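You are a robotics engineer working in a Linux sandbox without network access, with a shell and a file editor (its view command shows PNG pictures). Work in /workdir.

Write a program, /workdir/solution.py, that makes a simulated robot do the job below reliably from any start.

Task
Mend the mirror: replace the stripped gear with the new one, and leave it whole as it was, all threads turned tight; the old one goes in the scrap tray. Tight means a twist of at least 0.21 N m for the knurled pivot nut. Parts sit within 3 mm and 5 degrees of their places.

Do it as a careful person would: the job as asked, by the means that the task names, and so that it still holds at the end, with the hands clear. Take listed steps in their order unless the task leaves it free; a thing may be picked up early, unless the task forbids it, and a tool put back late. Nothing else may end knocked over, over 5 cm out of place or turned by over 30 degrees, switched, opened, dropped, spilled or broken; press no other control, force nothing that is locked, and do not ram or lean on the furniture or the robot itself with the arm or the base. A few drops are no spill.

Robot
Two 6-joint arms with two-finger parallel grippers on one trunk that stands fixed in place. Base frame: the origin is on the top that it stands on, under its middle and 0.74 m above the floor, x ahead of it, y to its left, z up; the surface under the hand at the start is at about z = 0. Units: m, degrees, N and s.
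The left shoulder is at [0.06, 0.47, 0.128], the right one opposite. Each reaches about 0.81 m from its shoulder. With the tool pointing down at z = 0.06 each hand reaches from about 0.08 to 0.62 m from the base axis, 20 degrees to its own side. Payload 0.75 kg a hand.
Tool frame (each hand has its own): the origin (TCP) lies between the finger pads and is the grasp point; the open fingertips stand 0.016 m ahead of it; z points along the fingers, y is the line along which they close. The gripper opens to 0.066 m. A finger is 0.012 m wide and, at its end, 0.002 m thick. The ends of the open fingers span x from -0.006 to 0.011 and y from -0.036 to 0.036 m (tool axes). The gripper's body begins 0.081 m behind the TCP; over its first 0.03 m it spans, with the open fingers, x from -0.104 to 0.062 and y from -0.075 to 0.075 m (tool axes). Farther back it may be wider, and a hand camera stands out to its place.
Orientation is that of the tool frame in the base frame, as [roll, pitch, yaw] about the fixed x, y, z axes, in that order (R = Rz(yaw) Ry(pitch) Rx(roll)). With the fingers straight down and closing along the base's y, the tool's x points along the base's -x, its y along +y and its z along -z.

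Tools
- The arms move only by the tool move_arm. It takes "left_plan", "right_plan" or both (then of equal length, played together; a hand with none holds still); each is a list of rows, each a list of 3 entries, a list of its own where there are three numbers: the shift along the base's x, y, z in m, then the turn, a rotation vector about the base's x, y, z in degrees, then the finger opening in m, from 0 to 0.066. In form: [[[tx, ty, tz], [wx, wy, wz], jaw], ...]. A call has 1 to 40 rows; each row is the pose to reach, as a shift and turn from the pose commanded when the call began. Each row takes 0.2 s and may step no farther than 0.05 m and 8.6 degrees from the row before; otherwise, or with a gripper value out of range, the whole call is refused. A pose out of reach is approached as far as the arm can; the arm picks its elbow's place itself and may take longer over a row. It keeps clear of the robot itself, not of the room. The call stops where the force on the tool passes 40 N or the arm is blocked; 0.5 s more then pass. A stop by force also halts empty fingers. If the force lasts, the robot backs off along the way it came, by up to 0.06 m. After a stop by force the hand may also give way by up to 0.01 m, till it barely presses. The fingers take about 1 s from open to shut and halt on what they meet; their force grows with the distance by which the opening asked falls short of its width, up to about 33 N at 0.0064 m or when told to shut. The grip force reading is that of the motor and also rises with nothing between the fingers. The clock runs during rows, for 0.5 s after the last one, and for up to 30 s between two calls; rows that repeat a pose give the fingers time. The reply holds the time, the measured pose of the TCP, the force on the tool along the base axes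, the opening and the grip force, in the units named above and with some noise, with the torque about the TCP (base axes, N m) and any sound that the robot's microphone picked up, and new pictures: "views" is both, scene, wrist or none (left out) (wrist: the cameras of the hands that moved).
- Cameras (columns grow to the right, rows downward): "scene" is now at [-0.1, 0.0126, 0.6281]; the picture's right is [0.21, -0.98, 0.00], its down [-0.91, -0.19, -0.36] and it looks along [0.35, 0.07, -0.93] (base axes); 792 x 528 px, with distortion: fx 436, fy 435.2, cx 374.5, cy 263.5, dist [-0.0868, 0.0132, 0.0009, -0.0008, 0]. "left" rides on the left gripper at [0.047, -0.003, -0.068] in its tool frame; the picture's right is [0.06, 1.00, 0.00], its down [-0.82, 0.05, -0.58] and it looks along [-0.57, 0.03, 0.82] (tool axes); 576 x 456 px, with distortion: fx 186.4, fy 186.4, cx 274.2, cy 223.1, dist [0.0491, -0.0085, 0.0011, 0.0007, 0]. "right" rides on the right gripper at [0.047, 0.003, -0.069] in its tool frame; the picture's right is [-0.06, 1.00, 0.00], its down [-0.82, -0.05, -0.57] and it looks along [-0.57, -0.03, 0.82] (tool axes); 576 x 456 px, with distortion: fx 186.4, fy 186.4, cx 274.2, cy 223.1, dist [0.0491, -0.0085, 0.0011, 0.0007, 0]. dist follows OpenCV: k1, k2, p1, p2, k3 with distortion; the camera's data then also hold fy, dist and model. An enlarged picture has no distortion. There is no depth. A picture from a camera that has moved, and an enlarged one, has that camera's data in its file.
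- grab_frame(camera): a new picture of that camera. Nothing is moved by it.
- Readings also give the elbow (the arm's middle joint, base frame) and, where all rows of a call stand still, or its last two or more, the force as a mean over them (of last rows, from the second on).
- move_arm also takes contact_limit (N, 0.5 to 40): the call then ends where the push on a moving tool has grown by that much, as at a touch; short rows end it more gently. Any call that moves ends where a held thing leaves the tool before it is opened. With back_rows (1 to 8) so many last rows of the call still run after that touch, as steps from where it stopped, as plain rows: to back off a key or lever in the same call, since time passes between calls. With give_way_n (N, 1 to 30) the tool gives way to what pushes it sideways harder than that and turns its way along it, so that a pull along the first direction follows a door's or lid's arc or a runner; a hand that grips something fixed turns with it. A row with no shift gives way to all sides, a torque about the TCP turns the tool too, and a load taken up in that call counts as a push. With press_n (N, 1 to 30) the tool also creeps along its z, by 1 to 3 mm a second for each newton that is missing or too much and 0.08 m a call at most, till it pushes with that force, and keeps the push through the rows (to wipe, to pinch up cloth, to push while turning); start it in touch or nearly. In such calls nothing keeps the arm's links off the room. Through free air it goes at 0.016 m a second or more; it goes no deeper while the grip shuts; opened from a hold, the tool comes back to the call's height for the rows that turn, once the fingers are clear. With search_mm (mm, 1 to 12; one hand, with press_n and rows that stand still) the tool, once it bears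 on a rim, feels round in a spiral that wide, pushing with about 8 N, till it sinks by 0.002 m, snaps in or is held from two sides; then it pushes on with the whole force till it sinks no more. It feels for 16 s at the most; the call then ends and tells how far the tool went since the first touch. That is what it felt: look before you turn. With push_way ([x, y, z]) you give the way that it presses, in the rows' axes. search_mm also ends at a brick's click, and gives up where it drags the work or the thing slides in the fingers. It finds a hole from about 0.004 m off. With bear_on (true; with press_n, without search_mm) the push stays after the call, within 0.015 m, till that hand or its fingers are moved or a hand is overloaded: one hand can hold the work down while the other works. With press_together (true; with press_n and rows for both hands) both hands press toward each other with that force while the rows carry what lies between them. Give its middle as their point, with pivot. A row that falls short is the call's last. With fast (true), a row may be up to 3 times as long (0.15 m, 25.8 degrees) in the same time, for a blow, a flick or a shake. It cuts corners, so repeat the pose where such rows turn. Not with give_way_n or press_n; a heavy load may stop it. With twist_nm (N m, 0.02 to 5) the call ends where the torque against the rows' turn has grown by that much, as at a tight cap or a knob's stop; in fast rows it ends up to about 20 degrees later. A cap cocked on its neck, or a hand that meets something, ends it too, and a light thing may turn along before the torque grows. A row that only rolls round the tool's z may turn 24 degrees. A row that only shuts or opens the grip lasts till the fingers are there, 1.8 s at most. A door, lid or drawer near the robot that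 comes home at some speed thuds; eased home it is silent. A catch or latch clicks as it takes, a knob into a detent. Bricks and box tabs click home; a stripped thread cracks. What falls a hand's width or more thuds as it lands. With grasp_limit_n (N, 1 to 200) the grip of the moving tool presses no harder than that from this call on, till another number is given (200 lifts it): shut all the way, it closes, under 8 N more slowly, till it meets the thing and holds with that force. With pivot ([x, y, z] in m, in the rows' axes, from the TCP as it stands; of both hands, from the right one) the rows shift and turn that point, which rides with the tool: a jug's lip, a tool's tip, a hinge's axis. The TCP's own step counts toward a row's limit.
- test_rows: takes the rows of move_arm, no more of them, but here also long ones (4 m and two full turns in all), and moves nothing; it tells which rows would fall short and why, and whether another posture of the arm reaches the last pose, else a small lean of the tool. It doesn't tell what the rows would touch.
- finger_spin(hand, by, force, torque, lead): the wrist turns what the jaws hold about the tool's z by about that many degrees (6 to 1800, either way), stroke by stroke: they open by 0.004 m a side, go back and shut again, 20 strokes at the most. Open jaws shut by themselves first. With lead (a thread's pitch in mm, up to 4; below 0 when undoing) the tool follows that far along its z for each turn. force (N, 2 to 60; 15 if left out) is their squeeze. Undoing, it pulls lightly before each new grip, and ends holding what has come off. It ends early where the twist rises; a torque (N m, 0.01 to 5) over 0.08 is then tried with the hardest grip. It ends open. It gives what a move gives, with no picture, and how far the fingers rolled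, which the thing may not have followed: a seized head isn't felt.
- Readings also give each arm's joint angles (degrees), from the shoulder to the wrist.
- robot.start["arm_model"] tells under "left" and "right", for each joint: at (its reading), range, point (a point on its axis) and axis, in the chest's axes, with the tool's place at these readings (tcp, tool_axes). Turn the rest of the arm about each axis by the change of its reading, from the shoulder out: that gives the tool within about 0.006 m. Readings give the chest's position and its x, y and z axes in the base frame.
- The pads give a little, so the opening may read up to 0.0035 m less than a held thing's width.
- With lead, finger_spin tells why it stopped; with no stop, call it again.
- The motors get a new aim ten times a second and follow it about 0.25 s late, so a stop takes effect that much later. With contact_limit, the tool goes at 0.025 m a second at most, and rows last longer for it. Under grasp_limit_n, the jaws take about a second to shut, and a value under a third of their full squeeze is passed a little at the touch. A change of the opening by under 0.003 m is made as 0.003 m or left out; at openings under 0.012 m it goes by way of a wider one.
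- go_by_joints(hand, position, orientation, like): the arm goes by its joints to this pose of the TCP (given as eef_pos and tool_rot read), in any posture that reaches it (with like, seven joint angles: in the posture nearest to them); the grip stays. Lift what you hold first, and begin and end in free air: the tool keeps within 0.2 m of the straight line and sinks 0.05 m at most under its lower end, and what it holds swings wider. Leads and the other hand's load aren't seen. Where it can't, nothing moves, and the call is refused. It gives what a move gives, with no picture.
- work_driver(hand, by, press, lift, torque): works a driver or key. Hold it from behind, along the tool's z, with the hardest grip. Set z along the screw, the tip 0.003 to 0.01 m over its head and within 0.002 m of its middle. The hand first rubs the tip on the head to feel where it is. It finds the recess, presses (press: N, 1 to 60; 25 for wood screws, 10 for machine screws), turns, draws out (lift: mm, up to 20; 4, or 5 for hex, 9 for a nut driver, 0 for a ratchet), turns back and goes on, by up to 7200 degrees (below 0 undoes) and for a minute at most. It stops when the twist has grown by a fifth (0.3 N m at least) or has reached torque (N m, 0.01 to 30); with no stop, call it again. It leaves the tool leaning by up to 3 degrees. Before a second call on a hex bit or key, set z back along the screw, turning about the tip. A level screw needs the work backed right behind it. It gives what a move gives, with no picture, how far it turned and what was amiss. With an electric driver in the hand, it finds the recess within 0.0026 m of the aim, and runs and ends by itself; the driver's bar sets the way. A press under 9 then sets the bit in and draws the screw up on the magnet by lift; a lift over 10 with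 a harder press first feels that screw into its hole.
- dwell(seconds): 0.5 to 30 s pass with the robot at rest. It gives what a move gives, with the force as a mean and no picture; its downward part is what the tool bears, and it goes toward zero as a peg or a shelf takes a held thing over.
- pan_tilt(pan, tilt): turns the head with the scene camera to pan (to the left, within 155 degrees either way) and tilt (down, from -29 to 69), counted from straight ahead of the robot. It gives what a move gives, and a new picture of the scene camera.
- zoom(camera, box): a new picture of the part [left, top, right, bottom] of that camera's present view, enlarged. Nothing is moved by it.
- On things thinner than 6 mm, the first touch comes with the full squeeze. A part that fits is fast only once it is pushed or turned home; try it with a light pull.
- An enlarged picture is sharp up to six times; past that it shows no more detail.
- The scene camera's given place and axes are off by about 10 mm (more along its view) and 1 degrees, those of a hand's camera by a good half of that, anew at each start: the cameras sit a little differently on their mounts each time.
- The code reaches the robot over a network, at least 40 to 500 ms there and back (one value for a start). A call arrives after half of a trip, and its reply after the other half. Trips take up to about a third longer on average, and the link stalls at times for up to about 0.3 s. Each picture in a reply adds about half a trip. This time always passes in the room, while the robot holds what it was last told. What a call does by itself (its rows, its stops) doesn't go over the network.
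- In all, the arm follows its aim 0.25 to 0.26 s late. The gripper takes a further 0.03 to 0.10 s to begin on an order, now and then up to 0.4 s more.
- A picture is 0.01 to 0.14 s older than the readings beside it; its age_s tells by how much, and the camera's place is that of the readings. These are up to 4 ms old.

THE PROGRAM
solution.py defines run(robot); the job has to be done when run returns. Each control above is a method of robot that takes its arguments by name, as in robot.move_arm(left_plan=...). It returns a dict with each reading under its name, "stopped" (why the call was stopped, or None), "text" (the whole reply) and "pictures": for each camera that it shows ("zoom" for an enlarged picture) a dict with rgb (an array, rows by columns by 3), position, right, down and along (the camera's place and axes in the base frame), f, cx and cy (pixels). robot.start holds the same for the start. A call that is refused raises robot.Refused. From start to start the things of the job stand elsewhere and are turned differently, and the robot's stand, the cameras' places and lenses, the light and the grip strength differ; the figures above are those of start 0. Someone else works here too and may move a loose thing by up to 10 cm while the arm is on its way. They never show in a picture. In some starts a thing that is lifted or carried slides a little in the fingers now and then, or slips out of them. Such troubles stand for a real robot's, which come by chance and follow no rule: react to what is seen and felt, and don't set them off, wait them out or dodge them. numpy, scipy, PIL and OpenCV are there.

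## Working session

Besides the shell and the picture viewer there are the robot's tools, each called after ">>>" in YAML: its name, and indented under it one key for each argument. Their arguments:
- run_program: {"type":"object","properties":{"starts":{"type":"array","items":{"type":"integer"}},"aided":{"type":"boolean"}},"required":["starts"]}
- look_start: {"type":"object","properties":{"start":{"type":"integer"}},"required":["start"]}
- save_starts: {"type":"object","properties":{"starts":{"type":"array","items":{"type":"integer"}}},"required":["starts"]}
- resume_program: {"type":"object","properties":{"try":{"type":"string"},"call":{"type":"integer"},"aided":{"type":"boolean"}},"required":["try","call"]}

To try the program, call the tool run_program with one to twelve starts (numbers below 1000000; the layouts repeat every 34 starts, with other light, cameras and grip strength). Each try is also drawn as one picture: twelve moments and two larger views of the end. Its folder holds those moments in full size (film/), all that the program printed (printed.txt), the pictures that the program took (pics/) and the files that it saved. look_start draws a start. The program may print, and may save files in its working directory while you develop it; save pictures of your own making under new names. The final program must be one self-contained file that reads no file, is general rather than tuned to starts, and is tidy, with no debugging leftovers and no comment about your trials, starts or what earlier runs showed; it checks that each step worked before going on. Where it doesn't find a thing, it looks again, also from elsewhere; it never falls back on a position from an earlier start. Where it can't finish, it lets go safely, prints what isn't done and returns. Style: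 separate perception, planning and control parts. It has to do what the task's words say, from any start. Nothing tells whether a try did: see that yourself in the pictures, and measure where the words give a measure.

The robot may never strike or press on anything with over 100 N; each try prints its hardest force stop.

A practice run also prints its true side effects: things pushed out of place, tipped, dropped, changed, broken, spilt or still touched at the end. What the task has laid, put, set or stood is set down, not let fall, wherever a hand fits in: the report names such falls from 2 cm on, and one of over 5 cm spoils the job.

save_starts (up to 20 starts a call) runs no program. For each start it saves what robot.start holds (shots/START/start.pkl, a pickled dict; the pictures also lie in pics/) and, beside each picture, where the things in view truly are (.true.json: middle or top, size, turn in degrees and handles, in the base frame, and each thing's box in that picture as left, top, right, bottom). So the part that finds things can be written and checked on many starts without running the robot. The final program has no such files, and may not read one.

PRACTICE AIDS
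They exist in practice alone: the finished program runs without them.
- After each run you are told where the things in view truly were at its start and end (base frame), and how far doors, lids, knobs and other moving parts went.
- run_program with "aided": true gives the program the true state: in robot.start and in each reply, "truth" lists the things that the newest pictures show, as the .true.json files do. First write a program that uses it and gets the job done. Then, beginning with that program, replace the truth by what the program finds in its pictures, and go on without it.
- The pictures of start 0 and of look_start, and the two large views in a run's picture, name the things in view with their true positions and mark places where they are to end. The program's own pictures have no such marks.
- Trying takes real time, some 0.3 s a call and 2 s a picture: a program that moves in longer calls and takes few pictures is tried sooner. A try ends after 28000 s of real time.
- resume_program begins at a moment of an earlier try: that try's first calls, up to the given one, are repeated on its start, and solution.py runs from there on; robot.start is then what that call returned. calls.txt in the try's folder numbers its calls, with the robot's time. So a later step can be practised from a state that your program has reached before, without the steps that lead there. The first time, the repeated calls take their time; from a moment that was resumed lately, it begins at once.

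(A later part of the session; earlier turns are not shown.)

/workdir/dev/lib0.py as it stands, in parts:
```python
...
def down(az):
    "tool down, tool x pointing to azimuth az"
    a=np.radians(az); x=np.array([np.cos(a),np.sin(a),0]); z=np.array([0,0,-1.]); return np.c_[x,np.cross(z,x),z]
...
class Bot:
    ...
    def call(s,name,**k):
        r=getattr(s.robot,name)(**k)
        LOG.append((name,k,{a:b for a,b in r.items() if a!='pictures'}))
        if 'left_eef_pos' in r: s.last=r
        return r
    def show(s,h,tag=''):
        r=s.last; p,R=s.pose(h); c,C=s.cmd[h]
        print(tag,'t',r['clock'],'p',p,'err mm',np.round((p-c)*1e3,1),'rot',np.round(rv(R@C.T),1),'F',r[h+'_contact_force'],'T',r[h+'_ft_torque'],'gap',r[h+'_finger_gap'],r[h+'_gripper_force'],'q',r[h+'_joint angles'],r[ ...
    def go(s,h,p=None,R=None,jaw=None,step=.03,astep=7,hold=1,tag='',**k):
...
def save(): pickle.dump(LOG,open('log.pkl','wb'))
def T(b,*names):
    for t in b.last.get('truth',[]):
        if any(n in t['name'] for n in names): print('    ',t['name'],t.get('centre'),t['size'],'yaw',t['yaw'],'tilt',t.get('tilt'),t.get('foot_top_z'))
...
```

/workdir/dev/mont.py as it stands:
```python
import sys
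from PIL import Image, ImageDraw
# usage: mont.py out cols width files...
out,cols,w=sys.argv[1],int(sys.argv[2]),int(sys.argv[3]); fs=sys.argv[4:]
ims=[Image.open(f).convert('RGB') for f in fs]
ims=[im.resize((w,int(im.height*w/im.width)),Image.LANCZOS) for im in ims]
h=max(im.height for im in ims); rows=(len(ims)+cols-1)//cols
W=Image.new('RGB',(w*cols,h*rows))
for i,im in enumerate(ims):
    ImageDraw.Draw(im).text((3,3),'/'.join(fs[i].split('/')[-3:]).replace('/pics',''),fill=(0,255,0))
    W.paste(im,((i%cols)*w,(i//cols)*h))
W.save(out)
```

```bash
cd /workdir; head -40 runs/010_start0/printed.txt | sed -e 's/q \[[^]]*\]//' -e 's/T \[[^]]*\]//' | cut -c1-170; cd runs/010_start0/pics; ls *.png | tr '\n' ' '; python3 /workdir/dev/mont.py /tmp/m.png 3 500 $(ls *_zoom.png | tail -6)
```

```text
 t 460.5 p [0.1396 0.1047 0.1836] err mm [ 0.2 -0.5 -6.4] rot [0.8 0.2 0. ] F [0.7, -1.4, -6.4]  gap 0.0306 22.3  None
     knurled pivot nut [0.135, 0.098, 0.181] [0.032, 0.032, 0.014] yaw 118.0 tilt 1 [0.174, 0.189]
 t 466.4 p [0.1716 0.3143 0.1974] err mm [ 1.6 -5.7  7.4] rot [ 1.8  1.2 -0.2] F [3.9, -4.9, 0.2]  gap 0.0306 22.5  None
 t 468.8 p [0.1681 0.3185 0.0416] err mm [-1.9 -1.5  8.6] rot [ 1.6  1.1 -0.2] F [-0.2, -1.3, 4.7]  gap 0.0306 22.1  None
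     knurled pivot nut [0.166, 0.311, 0.039] [0.032, 0.032, 0.014] yaw -54.0 tilt 2 [0.031, 0.047]
 t 471.1 p [0.1694 0.3174 0.0167] err mm [-0.6 -2.6 10.7] rot [ 1.6  1.1 -0.2] F [-1.8, 1.2, 2.6]  gap 0.0306 22.1  stopped in row 8 (left hand): the force on the tool ch
 t 472.3 p [0.1702 0.3172 0.0167] err mm [ 0.8 -0.2  0. ] rot [-0.1  0.   0.1] F [-0.6, 1.3, -0.1]  gap 0.0496 0.1  None
     knurled pivot nut [0.169, 0.307, 0.007] [0.032, 0.032, 0.014] yaw -54.0 tilt 0 [0.0, 0.014]
 t 474.5 p [0.1695 0.3205 0.1959] err mm [-0.5  0.5 -4.1] rot [ 0.6  0.5 -0.1] F [-0.2, -0.7, -5.3]  gap 0.0496 0.0  None
 t 476.9 p [0.1403 0.1011 0.1944] err mm [ 1.3  0.1 -5.6] rot [ 0.4 -0.1  0.1] F [-1.2, 8.1, -4.1]  gap 0.0526 0.0  None
 t 478.1 p [0.1408 0.0995 0.1599] err mm [ 1.8 -1.5 -0.1] rot [ 0.  -0.2  0.2] F [0.3, -0.2, 3.0]  gap 0.0526 0.0  None
 t 481.1 p [0.1408 0.0997 0.1115] err mm [ 1.8 -1.3 -0.5] rot [ 0.  -0.2  0.2] F [0.1, -1.7, 3.5]  gap 0.0526 0.0  None
 t 483.6 p [0.1407 0.0999 0.111 ] err mm [ 1.7 -1.1 -1. ] rot [ 0.1 -0.2  0.2] F [0.2, -0.8, 5.8]  gap 0.0261 13.0  None
     pivot spring [0.136, 0.1, 0.105] [0.028, 0.028, 0.024] yaw -47.0 tilt 2 [0.093, 0.118]
 t 487.6 p [0.1392 0.0991 0.1771] err mm [  0.2  -1.9 -12.9] rot [1.7 0.2 0.1] F [0.4, -0.4, -6.5]  gap 0.0261 12.6  None
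     pivot spring [0.135, 0.099, 0.171] [0.028, 0.028, 0.024] yaw -47.0 tilt 2 [0.159, 0.184]
 t 490.7 p [0.2215 0.3559 0.1887] err mm [ 1.5 -4.1 -1.3] rot [-0.   0.   0.2] F [5.5, -3.7, 2.1]  gap 0.0261 12.9  None
 t 493.1 p [0.2206 0.3578 0.0381] err mm [ 0.6 -2.2  3.1] rot [-0.1 -0.2  0.1] F [1.4, -0.3, 4.7]  gap 0.0261 12.4  None
     pivot spring [0.221, 0.362, 0.032] [0.028, 0.028, 0.024] yaw -48.0 tilt 3 [0.019, 0.045]
 t 495.1 p [0.2197 0.3593 0.017 ] err mm [-0.3 -0.7  9. ] rot [-0.   0.1  0.1] F [-0.5, 0.0, -2.6]  gap 0.0262 12.7  stopped in row 7 (left hand): the force on the tool c
 t 496.5 p [0.2198 0.3594 0.0173] err mm [0.1 0.1 0.3] rot [ 0.1 -0.1 -0. ] F [3.5, -2.5, -3.3]  gap 0.0502 0.1  None
     pivot spring [0.22, 0.364, 0.012] [0.028, 0.028, 0.024] yaw -49.0 tilt 0 [0.0, 0.024]
 t 498.6 p [0.2212 0.3578 0.1965] err mm [ 1.2 -2.2 -3.5] rot [0.4 0.5 0.1] F [0.2, -0.8, -5.2]  gap 0.0502 0.1  None
 t 501.7 p [0.1407 0.1021 0.1954] err mm [ 1.7  1.1 -4.6] rot [ 0.4 -0.1  0.1] F [-0.7, 9.6, -4.9]  gap 0.0502 0.0  None
 t 502.8 p [0.1406 0.1008 0.1614] err mm [ 1.6 -0.2  1.4] rot [ 0.  -0.2  0.2] F [1.1, -1.2, 4.4]  gap 0.0502 0.1  None
 t 506.3 p [0.1407 0.1002 0.0976] err mm [ 1.7 -0.8  1.6] rot [ 0.  -0.2  0.2] F [0.5, -1.5, 3.8]  gap 0.0502 0.0  None
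 t 508.0 p [0.1402 0.1005 0.0966] err mm [ 1.2 -0.5  0.6] rot [-0.  -0.1 -0.2] F [-1.6, 1.3, 5.3]  gap 0.0395 12.4  None
     thrust ring [0.135, 0.1, 0.088] [0.036, 0.036, 0.01] yaw -90.0 tilt 0 [0.083, 0.093]
     pivot spring [0.22, 0.364, 0.012] [0.028, 0.028, 0.024] yaw -49.0 tilt 0 [0.0, 0.024]
 t 512.6 p [0.1394 0.1005 0.1788] err mm [  0.4  -0.5 -11.2] rot [ 1.8  0.3 -0.3] F [0.0, -2.0, -5.4]  gap 0.0395 12.4  None
     thrust ring [0.135, 0.101, 0.17] [0.036, 0.036, 0.01] yaw -90.0 tilt 5 [0.163, 0.177]
     pivot spring [0.22, 0.364, 0.012] [0.028, 0.028, 0.024] yaw -49.0 tilt 0 [0.0, 0.024]
 t 515.6 p [0.2922 0.3595 0.1901] err mm [ 2.2 -0.5  0.1] rot [ 0.1  0.5 -0.2] F [5.4, -2.6, 1.9]  gap 0.0395 12.8  None
 t 518.0 p [0.2898 0.3604 0.0349] err mm [-0.2  0.4  2.9] rot [-0.2  0.  -0.1] F [1.5, 0.5, 3.8]  gap 0.0395 12.9  None
     thrust ring [0.29, 0.366, 0.026] [0.036, 0.036, 0.01] yaw -90.0 tilt 6 [0.019, 0.033]
     pivot spring [0.22, 0.364, 0.012] [0.028, 0.028, 0.024] yaw -49.0 tilt 0 [0.0, 0.024]
 t 519.4 p [0.2912 0.3598 0.0279] err mm [ 1.2 -0.2 22.9] rot [-0.3 -0.1 -0.1] F [3.3, -2.4, -3.2]  gap 0.0395 12.8  stopped in row 4 (left hand): the force on the tool c
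 t 520.6 p [0.2905 0.3601 0.0278] err mm [-0.7  0.3 -0.1] rot [ 0.1 -0.  -0. ] F [7.7, -2.7, -3.3]  gap 0.0494 0.1  None
     thrust ring [0.292, 0.364, 0.02] [0.036, 0.036, 0.01] yaw -90.0 tilt 0 [0.015, 0.025]
     pivot spring [0.22, 0.364, 0.012] [0.028, 0.028, 0.024] yaw -49.0 tilt 0 [0.0, 0.024]
063_left.png 064_left.png 065_zoom.png 067_left.png 069_left.png 073_left.png 074_zoom.png 075_left.png 075_scene.png 076_left.png 077_left.png 078_zoom.png 080_left.png 082_left.png 085_left.png 086_zoom.png 087_left.png 087_scene.png 088_left.png 089_left.png 090_zoom.png 092_left.png 094_left.png 097_left.png 098_zoom.png 099_left.png 099_scene.png 100_left.png 101_left.png 
```

View /tmp/m.png

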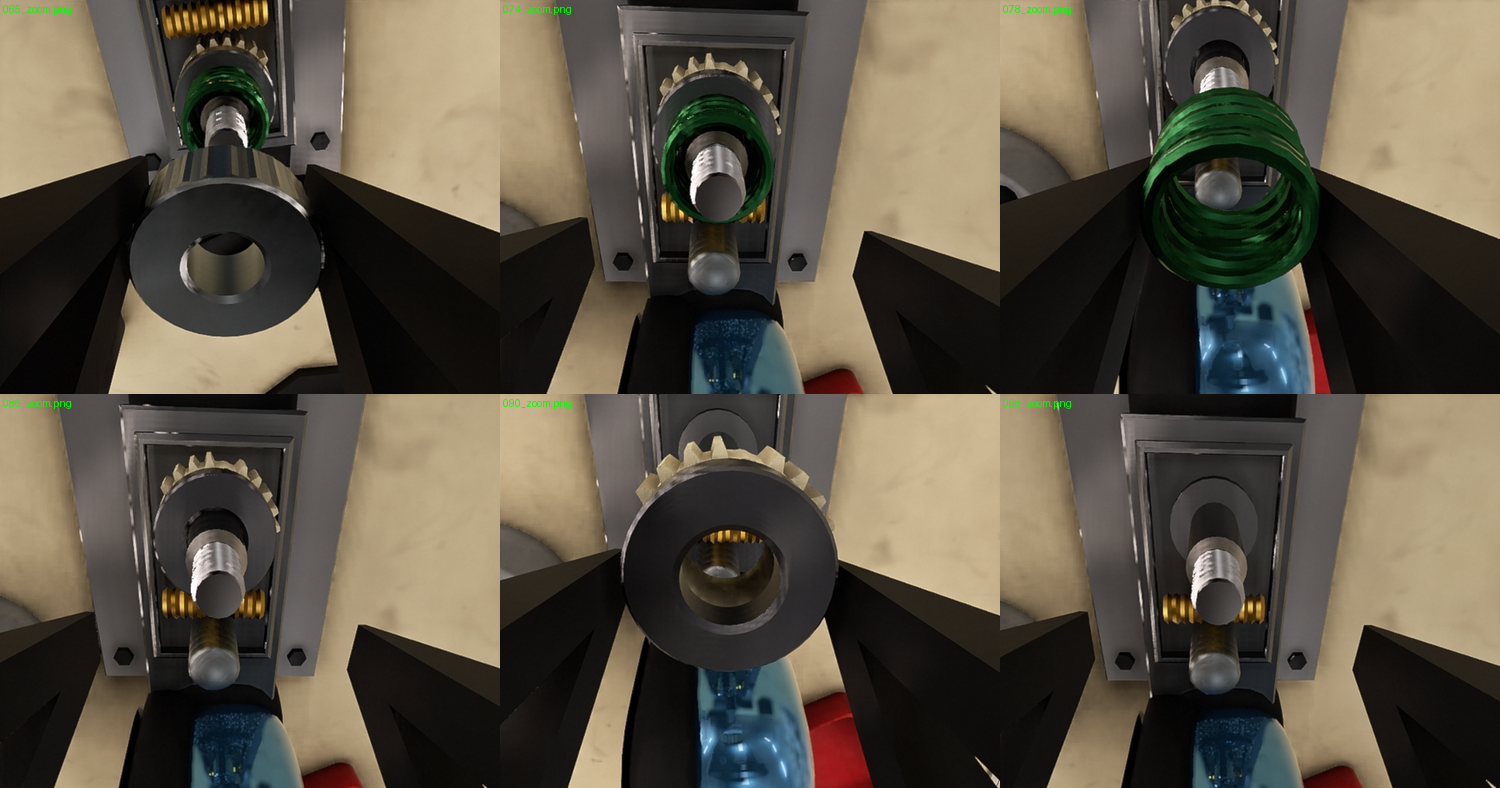

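```bash
cd /workdir
tail -9 runs/010_start0/calls.txt
cat > dev/e7.py <<'EOF'
def run(robot):
    b=Bot(robot); h='left'; b.jaw[h]=.066
    X=np.array([.139,.101,0])
    b.go(h,X+[0,0,.2],down(90),jaw=.066)
    def shot():
        b.call('grab_frame',camera='left')
        b.call('zoom',camera='left',box=[130,0,420,230])
    shot()
    for az,d in((90,(0,-.04,.16)),(90,(0,.02,.16)),(90,(.04,0,.16)),(90,(-.03,0,.16)),(135,(0,0,.16)),(180,(0,0,.16)),(225,(0,0,.16)),(135,(0,0,.19)),(45,(0,0,.16)),(0,(0,0,.16)),(0,(.1,-.05,.2)),(0,(.1,0.08,.12)),(90,(.1,.1,.3)),(90,(0,0,.3))):
        b.go(h,X+d,down(az)); shot()
    # fine motion
    b.go(h,X+[0,0,.16],down(90))
    for ax in range(3):
        for s in (1,-1):
            for i in range(7):
                d=np.zeros(3); d[ax]=s*.001
                b.go(h,b.cmd[h][0]+d,tag='f%d'%ax,hold=0)
    for i in range(3):
        b.call('dwell',seconds=2); b.show(h,'dwell')
    b.go(h,X+[0,0,.19],step=.005); 
    for i in range(3):
        b.call('dwell',seconds=2); b.show(h,'dwell')
    b.go(h,X+[0,0,.16],step=.005); b.go(h,X+[0,0,.19],step=.005,contact_limit=12); b.go(h,X+[0,0,.16],step=.005,contact_limit=12)
    b.go(h,X+[0,0,.22],step=.03);b.go(h,X+[0,0,.16],step=.03)
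    b.go(h,[.25,.3,.3])
    b.call('pan_tilt',pan=20,tilt=69)
    b.call('zoom',camera='scene',box=[300,170,500,303])
    b.call('zoom',camera='scene',box=[430,190,630,323])
    save()
EOF
cat dev/lib0.py dev/e7.py > solution.py
```

```text
75 519.4 s move_arm
76 520.6 s move_arm
77 522.6 s move_arm
78 525.4 s move_arm
79 526.6 s move_arm
80 526.7 s zoom
81 530.7 s move_arm
82 532.7 s move_arm
83 534.0 s move_arm
```

>>> resume_program:
  try: "010_start0"
  call: 79
  aided: true

```text
start 0: the program ran to its end; ended at 625 s after 104 calls; force stops 0; side effects: none; picture: runs/011_start0/film.png
truly, at the start (base frame, m): new gear middle [0.078, 0.246, 0.008], turned -74.0 degrees; drive cover middle [0.135, 0.085, 0.101], turned -90.0 degrees; scrap top [0.227, -0.158, 0.004], turned -59.0 degrees; paint tin middle [0.645, 0.62, 0.03], turned -84.0 degrees; parts box middle [0.635, -0.43, 0.035], turned -85.0 degrees
truly, at the end (base frame, m): new gear middle [0.078, 0.246, 0.008], turned -74.0 degrees; thrust ring middle [0.292, 0.364, 0.02], turned -90.0 degrees; pivot spring middle [0.22, 0.364, 0.012], turned -49.0 degrees; knurled pivot nut middle [0.169, 0.307, 0.007], turned -54.0 degrees; drive cover middle [0.267, 0.251, 0.039], turned -91.0 degrees; stripped gear middle [0.292, 0.365, 0.008], turned -90.0 degrees; scrap top [0.227, -0.158, 0.004], turned -59.0 degrees; leaflet middle [0.467, -0.024, 0.133], turned -82.0 degrees; parts box middle [0.635, -0.43, 0.035], turned -85.0 degrees
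9] T [0.31, 0.06, 0.0] gap 0.0654 0.1 q [78.1, 4.9, 0.0, 96.9, -0.1, 78.1, -11.7] None
dwell t 597.6 p [0.1382 0.0989 0.1602] err mm [-0.8 -2.1  0.2] rot [-0.1 -0.1  0.2] F [-0.1, 0.9, 2.5] T [0.14, 0.05, -0.01] gap 0.0654 0.0 q [78.1, 5.0, 0.0, 97.0, -0.1, 78.0, -11.7] None
dwell t 600.1 p [0.1382 0.099  0.1598] err mm [-0.8 -2.  -0.2] rot [-0.1 -0.1  0.2] F [-0.3, 0.4, 1.5] T [0.1, 0.06, 0.01] gap 0.0654 0.0 q [78.1, 5.0, 0.0, 97.0, -0.1, 78.0, -11.7] None
dwell t 602.7 p [0.1383 0.0992 0.1592] err mm [-0.7 -1.8 -0.8] rot [ 0.  -0.1  0.2] F [0.0, 0.5, 1.7] T [0.12, 0.03, -0.02] gap 0.0654 0.1 q [78.1, 5.0, 0.0, 97.0, -0.1, 78.0, -11.7] None
 t 604.7 p [0.1382 0.0995 0.1803] err mm [-0.8 -1.5 -9.7] rot [1.1 0.2 0.2] F [0.0, 1.3, -5.4] T [-0.33, -0.05, 0.0] gap 0.0654 0.1 q [78.1, 5.0, 0.0, 93.0, -0.1, 83.2, -11.7] None
dwell t 607.2 p [0.1379 0.0992 0.181 ] err mm [-1.1 -1.8 -9. ] rot [1.  0.1 0.2] F [-0.7, 0.9, -4.3] T [-0.25, 0.01, 0.01] gap 0.0654 0.0 q [78.2, 5.0, 0.0, 92.9, -0.1, 83.2, -11.7] None
dwell t 609.8 p [0.138  0.099  0.1816] err mm [-1.  -2.  -8.4] rot [0.9 0.1 0.2] F [0.5, -0.2, -3.7] T [-0.21, -0.01, -0.01] gap 0.0654 0.1 q [78.2, 4.9, 0.0, 92.8, -0.1, 83.2, -11.7] None
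dwell t 612.4 p [0.138  0.0989 0.1821] err mm [-1.  -2.1 -7.9] rot [0.8 0.1 0.2] F [-0.4, -0.4, -3.4] T [-0.18, -0.02, 0.04] gap 0.0654 0.0 q [78.2, 4.9, 0.0, 92.8, -0.1, 83.2, -11.7] None
 t 614.4 p [0.1382 0.0985 0.1617] err mm [-0.8 -2.5  1.7] rot [-0.1 -0.1  0.2] F [-0.1, 0.5, 3.7] T [0.31, 0.06, 0.01] gap 0.0654 0.1 q [78.2, 5.0, 0.0, 96.5, -0.1, 78.4, -11.7] None
 t 616.4 p [0.1378 0.0995 0.1792] err mm [ -1.2  -1.5 -10.8] rot [1.3 0.2 0.2] F [-0.4, 0.6, -4.6] T [-0.27, -0.04, 0.0] gap 0.0654 0.1 q [78.2, 5.1, 0.0, 93.0, -0.1, 83.2, -11.7] None
 t 618.4 p [0.138  0.0994 0.1587] err mm [-1.  -1.6 -1.3] rot [0.2 0.  0.2] F [0.2, -3.2, 3.8] T [0.29, 0.06, 0.0] gap 0.0654 0.0 q [78.2, 5.1, 0.0, 97.0, -0.1, 78.1, -11.7] None
 t 619.5 p [0.138  0.0984 0.2072] err mm [ -1.   -2.6 -12.8] rot [1.4 0.2 0.2] F [-0.3, -0.6, -5.3] T [-0.27, -0.07, 0.01] gap 0.0654 0.0 q [78.2, 4.9, 0.0, 88.0, -0.1, 88.5, -11.7] None
 t 620.7 p [0.1375 0.0989 0.1592] err mm [-1.5 -2.1 -0.8] rot [-0.2 -0.1  0.2] F [0.8, -1.7, 4.7] T [0.23, 0.05, -0.01] gap 0.0654 0.1 q [78.2, 5.0, 0.0, 97.2, -0.1, 77.8, -11.6] None
 t 623.3 p [0.25   0.2972 0.292 ] err mm [ 0.  -2.8 -8. ] rot [0.5 0.8 0.2] F [0.6, -0.6, -4.7] T [-0.14, -0.22, 0.01] gap 0.0654 0.1 q [42.1, -17.6, 0.0, 96.1, 0.2, 102.4, -47.6] None
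```

```bash
cd /workdir; grep -E "^f[012]" runs/011_start0/printed.txt | sed -e 's/gap.*q/q/' -e 's/ t [0-9.]*//' | cut -c1-160; cd runs/011_start0/pics; ls *_zoom.png | tr '\n' ' '; python3 /workdir/dev/mont.py /tmp/m.png 4 400 $(ls *_zoom.png | tail -17 | head -16)
```

```text
f0 p [0.1387 0.1009 0.1599] err mm [-1.3 -0.1 -0.1] rot [-0.2 -0.   0.2] F [0.5, -0.5, 3.9] T [0.25, 0.12, 0.05] q [78.0, 4.6, 0.0, 97.4, 0.0, 77.8, -11.8] None
f0 p [0.1396 0.1008 0.1592] err mm [-1.4 -0.2 -0.8] rot [-0.1 -0.   0.3] F [-1.2, 1.5, 2.4] T [0.13, 0.1, 0.04] q [77.8, 4.7, 0.0, 97.4, 0.0, 77.8, -11.9] None
f0 p [0.1406 0.101  0.1578] err mm [-1.4  0.  -2.2] rot [0.1 0.  0.3] F [-1.4, 2.7, 1.5] T [0.21, 0.13, 0.02] q [77.7, 4.9, 0.0, 97.4, 0.0, 77.8, -12.1] None
f0 p [0.1406 0.101  0.1577] err mm [-2.4  0.  -2.3] rot [0.1 0.  0.3] F [-1.5, 3.6, 0.4] T [0.03, 0.1, 0.02] q [77.7, 5.0, 0.0, 97.4, 0.0, 77.8, -12.1] None
f0 p [0.1416 0.101  0.1577] err mm [-2.4  0.  -2.3] rot [0.1 0.  0.3] F [-1.1, 4.4, 0.8] T [0.07, 0.05, 0.07] q [77.5, 5.0, 0.0, 97.4, 0.0, 77.8, -12.3] None
f0 p [0.1429 0.1013 0.1578] err mm [-2.1  0.3 -2.2] rot [0.1 0.  0.3] F [-2.7, 4.8, -2.5] T [-0.17, 0.03, 0.06] q [77.4, 5.0, 0.0, 97.4, 0.0, 77.8, -12.4] None
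f0 p [0.1439 0.1014 0.1577] err mm [-2.1  0.4 -2.3] rot [0.1 0.  0.2] F [-1.3, 6.2, -0.7] T [-0.13, 0.04, 0.02] q [77.2, 5.0, 0.0, 97.4, 0.0, 77.8, -12.6] None
f0 p [0.1439 0.1014 0.1575] err mm [-1.1  0.4 -2.5] rot [0.2 0.  0.2] F [-1.4, 4.9, -0.1] T [0.08, 0.08, 0.04] q [77.2, 5.0, 0.0, 97.4, 0.0, 77.8, -12.6] None
f0 p [0.1435 0.1012 0.1572] err mm [-0.5  0.2 -2.8] rot [0.2 0.  0.3] F [-2.3, 7.8, -2.7] T [-0.16, 0.02, -0.02] q [77.3, 5.1, 0.0, 97.4, 0.0, 77.8, -12.5] None
f0 p [0.1423 0.1009 0.1571] err mm [-0.7 -0.1 -2.9] rot [0.2 0.  0.3] F [-0.3, 3.4, -0.5] T [-0.07, 0.02, -0.03] q [77.4, 5.1, 0.0, 97.3, 0.0, 77.8, -12.4] None
f0 p [0.1417 0.1008 0.1575] err mm [-0.3 -0.2 -2.5] rot [0.2 0.  0.3] F [-0.3, 3.5, 0.1] T [-0.04, 0.05, -0.02] q [77.5, 5.1, 0.0, 97.3, 0.0, 77.8, -12.2] None
f0 p [0.1407 0.1005 0.1574] err mm [-0.3 -0.5 -2.6] rot [0.2 0.  0.3] F [-0.9, 3.1, 0.0] T [-0.1, 0.05, -0.01] q [77.7, 5.1, 0.0, 97.3, 0.0, 77.8, -12.0] None
f0 p [0.1404 0.1004 0.1574] err mm [ 0.4 -0.6 -2.6] rot [0.2 0.  0.3] F [-1.7, 2.8, -0.5] T [-0.09, 0.02, 0.03] q [77.8, 5.1, 0.0, 97.3, 0.0, 77.8, -12.0] None
f0 p [0.1383 0.0998 0.1572] err mm [-0.7 -1.2 -2.8] rot [0.2 0.  0.2] F [-0.9, 4.0, -0.5] T [-0.08, 0.02, -0.05] q [78.1, 5.1, 0.0, 97.3, 0.0, 77.8, -11.7] None
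f1 p [0.1383 0.0998 0.1572] err mm [-0.7 -2.2 -2.8] rot [0.2 0.  0.2] F [1.0, -1.6, 1.6] T [0.03, 0.02, 0.01] q [78.1, 5.1, 0.0, 97.3, 0.0, 77.8, -11.7] None
f1 p [0.1383 0.0999 0.1571] err mm [-0.7 -3.1 -2.9] rot [0.2 0.  0.2] F [1.2, -3.8, 0.9] T [-0.14, 0.0, 0.03] q [78.1, 5.1, 0.0, 97.3, 0.0, 77.8, -11.7] None
f1 p [0.1384 0.1008 0.1565] err mm [-0.6 -3.2 -3.5] rot [0.3 0.  0.2] F [2.1, -5.3, 1.5] T [-0.08, 0.02, -0.01] q [78.1, 5.1, 0.0, 97.5, 0.0, 77.8, -11.8] None
f1 p [0.138  0.102  0.1548] err mm [-1.  -3.  -5.2] rot [0.6 0.1 0.2] F [0.7, -8.0, 1.4] T [0.16, 0.11, 0.04] q [78.1, 5.1, 0.0, 97.8, 0.0, 77.8, -11.8] None
f1 p [0.1379 0.1024 0.1544] err mm [-1.1 -3.6 -5.6] rot [0.7 0.1 0.2] F [0.7, -9.3, 2.3] T [0.1, 0.05, 0.03] q [78.1, 5.1, 0.0, 97.9, 0.0, 77.8, -11.8] None
f1 p [0.1375 0.1043 0.1528] err mm [-1.5 -2.7 -7.2] rot [1.  0.2 0.2] F [1.5, -10.7, 1.5] T [0.24, 0.08, 0.03] q [78.1, 5.0, 0.0, 98.3, 0.0, 77.8, -11.8] None
f1 p [0.138  0.1054 0.1524] err mm [-1.  -2.6 -7.6] rot [1.  0.2 0.2] F [2.4, -11.5, 0.7] T [0.27, 0.11, 0.02] q [78.0, 4.8, 0.0, 98.6, 0.0, 77.7, -11.8] None
f1 p [0.138  0.1055 0.1525] err mm [-1.  -1.5 -7.5] rot [1.  0.2 0.2] F [1.9, -9.0, 1.2] T [0.15, 0.11, 0.02] q [78.0, 4.8, 0.0, 98.6, 0.0, 77.7, -11.8] None
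f1 p [0.138  0.1056 0.1525] err mm [-1.  -0.4 -7.5] rot [1.  0.2 0.2] F [1.2, -4.4, -0.5] T [0.11, 0.08, 0.02] q [78.0, 4.8, 0.0, 98.6, 0.0, 77.7, -11.8] None
f1 p [0.1379 0.1055 0.1527] err mm [-1.1  0.5 -7.3] rot [1.  0.2 0.2] F [-0.4, 0.2, -4.9] T [-0.22, -0.07, 0.03] q [78.0, 4.8, 0.0, 98.6, 0.0, 77.7, -11.8] None
f1 p [0.1373 0.1041 0.1545] err mm [-1.7  0.1 -5.5] rot [0.7 0.1 0.2] F [-1.4, 5.5, -4.5] T [-0.31, 0.0, -0.03] q [78.1, 4.8, 0.0, 98.3, 0.0, 77.7, -11.7] None
f1 p [0.1372 0.1035 0.1552] err mm [-1.8  0.5 -4.8] rot [0.6 0.1 0.2] F [-0.5, 6.3, -3.7] T [-0.14, 0.04, -0.02] q [78.1, 4.8, 0.0, 98.2, 0.0, 77.7, -11.7] None
f1 p [0.1375 0.102  0.1573] err mm [-1.5 -0.  -2.7] rot [0.2 0.  0.2] F [-1.0, 8.1, -2.9] T [-0.3, -0.03, 0.01] q [78.1, 4.8, 0.0, 97.8, 0.0, 77.8, -11.7] None
f1 p [0.1378 0.1011 0.1575] err mm [-1.2  0.1 -2.5] rot [0.2 0.  0.2] F [-2.1, 8.5, -3.4] T [-0.31, -0.03, 0.0] q [78.1, 4.9, 0.0, 97.6, 0.0, 77.8, -11.7] None
f2 p [0.1378 0.1011 0.1577] err mm [-1.2  0.1 -3.3] rot [0.2 0.  0.2] F [-1.8, 7.6, -2.7] T [-0.29, -0.02, 0.01] q [78.1, 4.9, 0.0, 97.5, 0.0, 77.8, -11.7] None
f2 p [0.1378 0.1012 0.1585] err mm [-1.2  0.2 -3.5] rot [0.3 0.  0.2] F [-0.6, 7.8, -3.2] T [-0.27, -0.02, -0.02] q [78.1, 4.9, 0.0, 97.4, 0.0, 78.1, -11.7] Non
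f2 p [0.1378 0.1012 0.159 ] err mm [-1.2  0.2 -4. ] rot [0.3 0.  0.2] F [-0.9, 7.5, -2.8] T [-0.29, -0.03, 0.01] q [78.1, 4.9, 0.0, 97.3, 0.0, 78.2, -11.7] None
f2 p [0.1378 0.1012 0.1591] err mm [-1.2  0.2 -4.9] rot [0.3 0.  0.2] F [0.0, 4.0, -2.0] T [-0.29, -0.04, 0.0] q [78.1, 4.9, 0.0, 97.2, -0.1, 78.3, -11.7] None
f2 p [0.1376 0.1015 0.1598] err mm [-1.4  0.5 -5.2] rot [0.5 0.1 0.2] F [-0.6, 7.0, -3.6] T [-0.31, -0.06, 0.02] q [78.1, 4.9, 0.0, 97.1, -0.1, 78.5, -11.7] Non
f2 p [0.1375 0.1017 0.1599] err mm [-1.5  0.7 -6.1] rot [0.5 0.1 0.2] F [-1.2, 6.3, -2.8] T [-0.29, -0.02, -0.03] q [78.1, 4.9, 0.0, 97.1, -0.1, 78.7, -11.7] No
f2 p [0.1375 0.1017 0.1608] err mm [-1.5  0.7 -6.2] rot [0.6 0.1 0.2] F [-0.7, 4.8, -3.9] T [-0.27, -0.05, 0.02] q [78.1, 4.9, 0.0, 96.9, -0.1, 78.9, -11.7] Non
f2 p [0.1374 0.1014 0.1612] err mm [-1.6  0.4 -4.8] rot [0.5 0.1 0.2] F [-0.6, 6.6, -3.3] T [-0.23, -0.01, 0.02] q [78.1, 4.9, 0.0, 96.8, -0.1, 78.9, -11.7] Non
f2 p [0.1375 0.1013 0.1613] err mm [-1.5  0.3 -3.7] rot [0.5 0.1 0.2] F [0.0, 2.3, 0.0] T [0.16, 0.07, 0.01] q [78.1, 4.9, 0.0, 96.8, -0.1, 78.9, -11.7] None
f2 p [0.1376 0.1011 0.1613] err mm [-1.4  0.1 -2.7] rot [0.5 0.1 0.2] F [-1.5, 3.0, 0.3] T [0.25, 0.07, 0.01] q [78.1, 4.9, 0.0, 96.8, -0.1, 78.8, -11.7] None
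f2 p [0.1378 0.1004 0.1613] err mm [-1.2 -0.6 -1.7] rot [0.3 0.  0.2] F [0.2, -0.3, 2.1] T [0.29, 0.09, 0.01] q [78.1, 4.9, 0.0, 96.8, -0.1, 78.7, -11.7] None
f2 p [0.1381 0.0997 0.1613] err mm [-0.9 -1.3 -0.7] rot [0.1 0.  0.2] F [1.3, -2.5, 3.6] T [0.25, 0.09, 0.01] q [78.1, 4.9, 0.0, 96.8, -0.1, 78.4, -11.7] None
f2 p [0.1381 0.0998 0.1612] err mm [-0.9 -1.2  0.2] rot [0.1 0.  0.2] F [0.0, 1.1, 2.4] T [0.23, 0.1, 0.01] q [78.1, 4.9, 0.0, 96.8, -0.1, 78.4, -11.7] None
f2 p [0.1383 0.099  0.1608] err mm [-0.7 -2.   0.8] rot [-0.2 -0.1  0.2] F [0.7, -0.8, 3.9] T [0.31, 0.06, 0.0] q [78.1, 4.9, 0.0, 96.9, -0.1, 78.1, -11.7] None
103_zoom.png 106_zoom.png 109_zoom.png 112_zoom.png 115_zoom.png 119_zoom.png 122_zoom.png 125_zoom.png 128_zoom.png 131_zoom.png 134_zoom.png 137_zoom.png 140_zoom.png 143_zoom.png 146_zoom.png 206_zoom.png 207_zoom.png 
```

View /tmp/m.png

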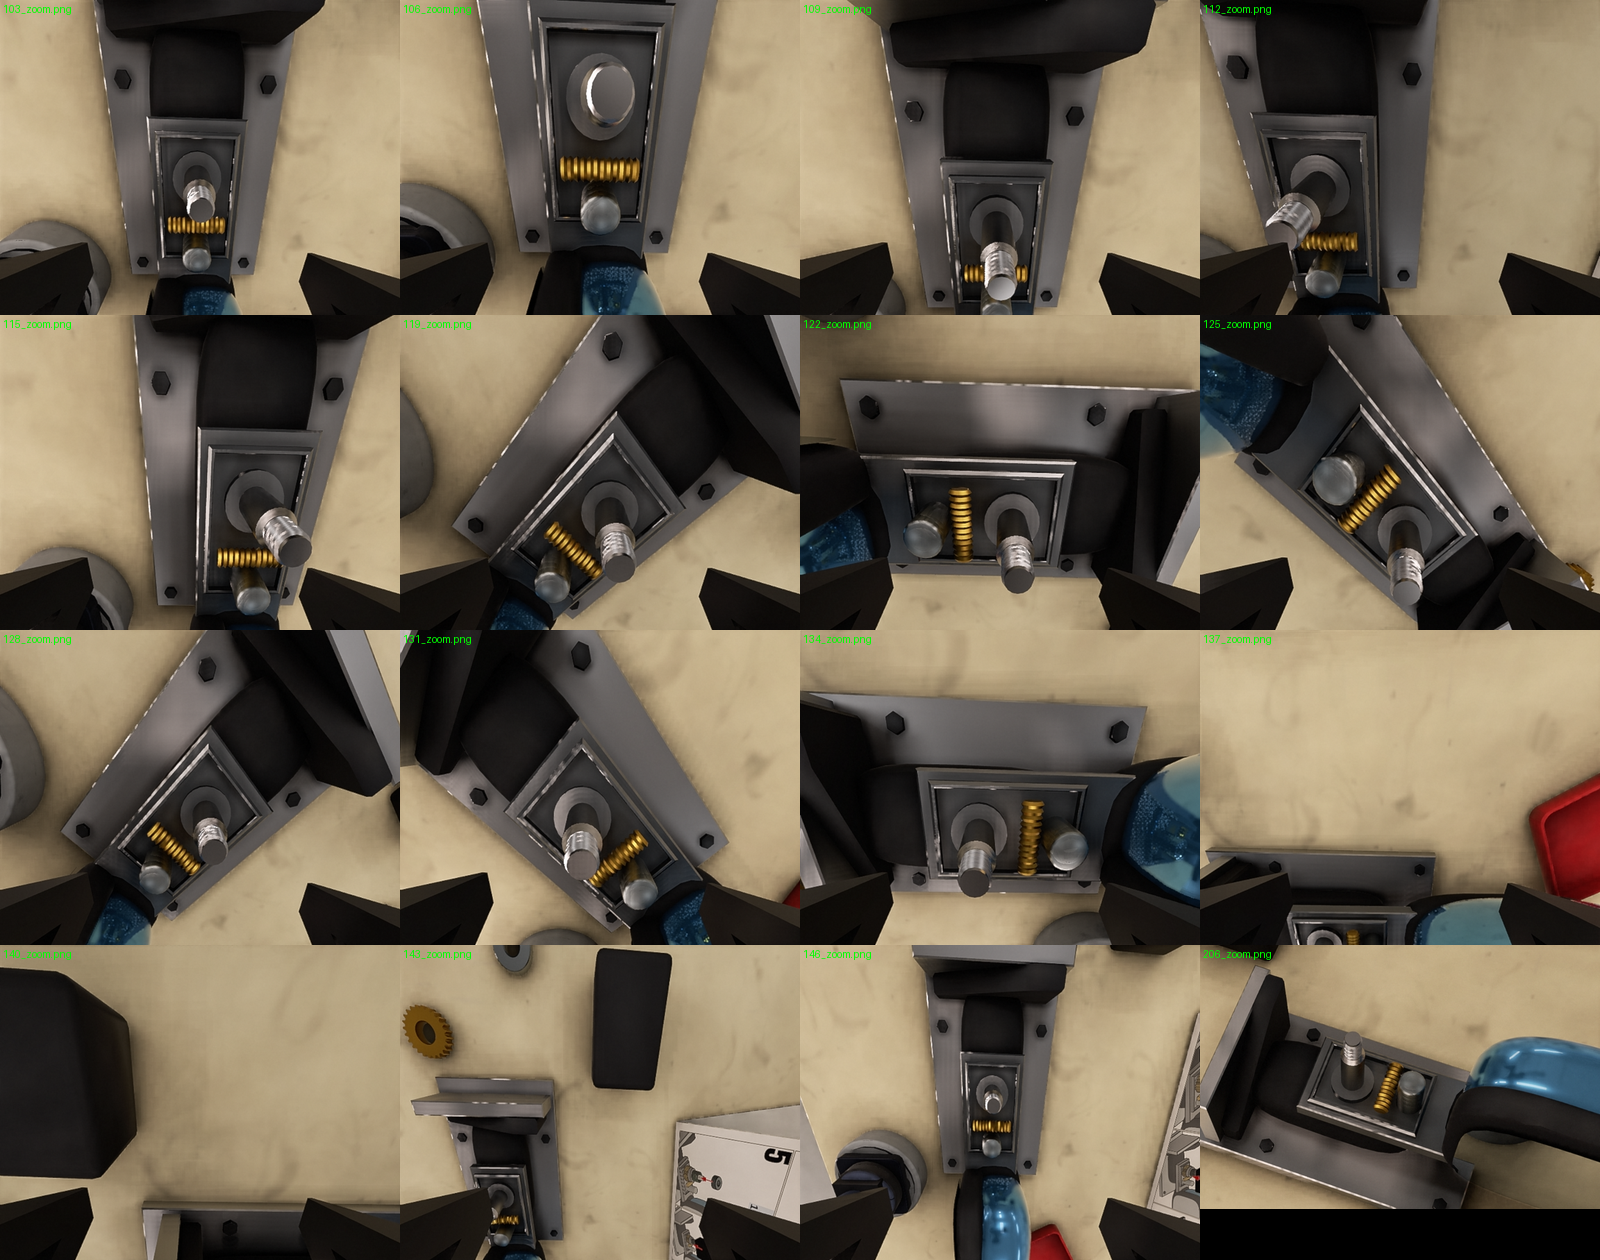

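```bash
cd /workdir
cat > dev/ba0.py <<'EOF'
import numpy as np, json
from scipy.optimize import least_squares
from scipy.spatial.transform import Rotation as Rot
np.set_printoptions(precision=4,suppress=True)
obs={
103:((0,0),dict(A=(123,78),B=(268,85),C=(142,262),D=(243,262),E=(132,274),F=(254,274),P=(201,208),G=(148,118),H=(245,120),M=(197,259))),
109:((800,0),dict(A=(914,111),B=(1075,116),C=(938,296),D=(1046,296),P=(1002,284),G=(941,159),H=(1051,161),E=(926,306),F=(1058,306))),
115:((0,315),dict(A=(161,383),B=(333,389),C=(170,592),P=(293,550),G=(197,428),H=(322,431),M=(253,600),E=(157,605))),
122:((800,315),dict(A=(1096,413),C=(869,407),P=(1018,578),G=(1075,461),M=(924,539),E=(841,381),D=(905,565),B=(1066,565))),
134:((800,630),dict(B=(895,722),D=(1119,732),P=(974,882),H=(917,769),M=(1068,851),F=(1146,706),A=(919,878),C=(1084,882))),
146:((800,945),dict(A=(942,1026),B=(1041,1030),C=(952,1165),D=(1029,1165),P=(992,1099),G=(961,1052),H=(1024,1053),M=(991,1149),E=(943,1174),F=(1038,1173))),
206:((1200,945),dict(A=(1267,1145),C=(1439,1203),P=(1353,1039),M=(1412,1083),G=(1299,1107),H=(1329,1038))),
}
Rf=np.array([[0,1,0],[-1,0,0],[0,0,1.]]); tf=np.array([.135,.1,0])
cams={}
for k in obs:
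    j=json.load(open(f'runs/011_start0/pics/{k}_zoom.json')); cams[k]=(Rf.T@np.c_[j['right'],j['down'],j['along']],Rf.T@(np.array(j['position'])-tf),j)
def pts(m):
    ua,uc,vb,zb,ue,ve,ze,ug,vg,zg,um,zm,zp=m
    return dict(A=(ua,-vb,zb),B=(ua,vb,zb),C=(uc,-vb,zb),D=(uc,vb,zb),E=(ue,-ve,ze),F=(ue,ve,ze),G=(ug,-vg,zg),H=(ug,vg,zg),M=(um,0,zm),P=(0,0,zp))
m0=np.array([-.06,.07,.04,.012,.085,.055,.008,-.033,.03,.062,.04,.1,.13])
def res(x):
    P=pts(x[:13]); out=[(x[12]-.130)*1e4,(x[9]-.0625)*1e4]
    for i,k in enumerate(obs):
        R,t,j=cams[k]; d=x[13+6*i:19+6*i]; R=Rot.from_rotvec(d[:3]).as_matrix()@R; t=t+d[3:]
        o,pp=obs[k]; s=1.98 if k==206 else 1.44
        for n,p in pp.items():
            c=R.T@(np.array(P[n])-t); out+=list(np.array([c[0]/c[2]*j['f']+j['cx'],c[1]/c[2]*j['f']+j['cy']])-(np.array(p)-o)*s)
        out+=list(d[3:]/.01)+list(d[:3]/.05)
    return np.array(out)
r=least_squares(res,np.r_[m0,np.zeros(6*len(obs))],x_scale=.01)
print(dict(zip('ua,uc,vb,zb,ue,ve,ze,ug,vg,zg,um,zm,zp'.split(','),np.round(r.x[:13],4).tolist())),np.sqrt(np.mean(r.fun**2)))
for i,k in enumerate(obs): d=r.x[13+6*i:19+6*i]; print(k,np.degrees(d[:3]).round(1),(d[3:]*1e3).round(1))
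EOF
python3 dev/ba0.py; cd runs/011_start0/pics; python3 /workdir/dev/mont.py /tmp/m.png 2 800 106_zoom.png 134_zoom.png 206_zoom.png 207_zoom.png
```

```text
{'ua': -0.0514, 'uc': 0.0794, 'vb': 0.048, 'zb': 0.0191, 'ue': 0.0908, 've': 0.0595, 'ze': 0.02, 'ug': -0.0314, 'vg': 0.0283, 'zg': 0.0625, 'um': 0.0405, 'zm': 0.0944, 'zp': 0.13} 1.0363169682373485
103 [ 2.3 -1.  -2. ] [ 15.3  -5.4 -11.9]
109 [ 2.5 -1.4 -2. ] [ 14.2  -5.8 -11.3]
115 [ 2.2 -1.3 -2.1] [ 14.1  -5.4 -12.7]
122 [ 1.7  0.2 -2.6] [  6.3   0.9 -12.6]
134 [ 0.4 -1.5 -1.9] [  8.9 -11.7 -10.8]
146 [ 1.7  0.8 -2.2] [ 27.8  -2.5 -16. ]
206 [0.2 1.8 0.3] [ 18.7   3.5 -26.3]
```

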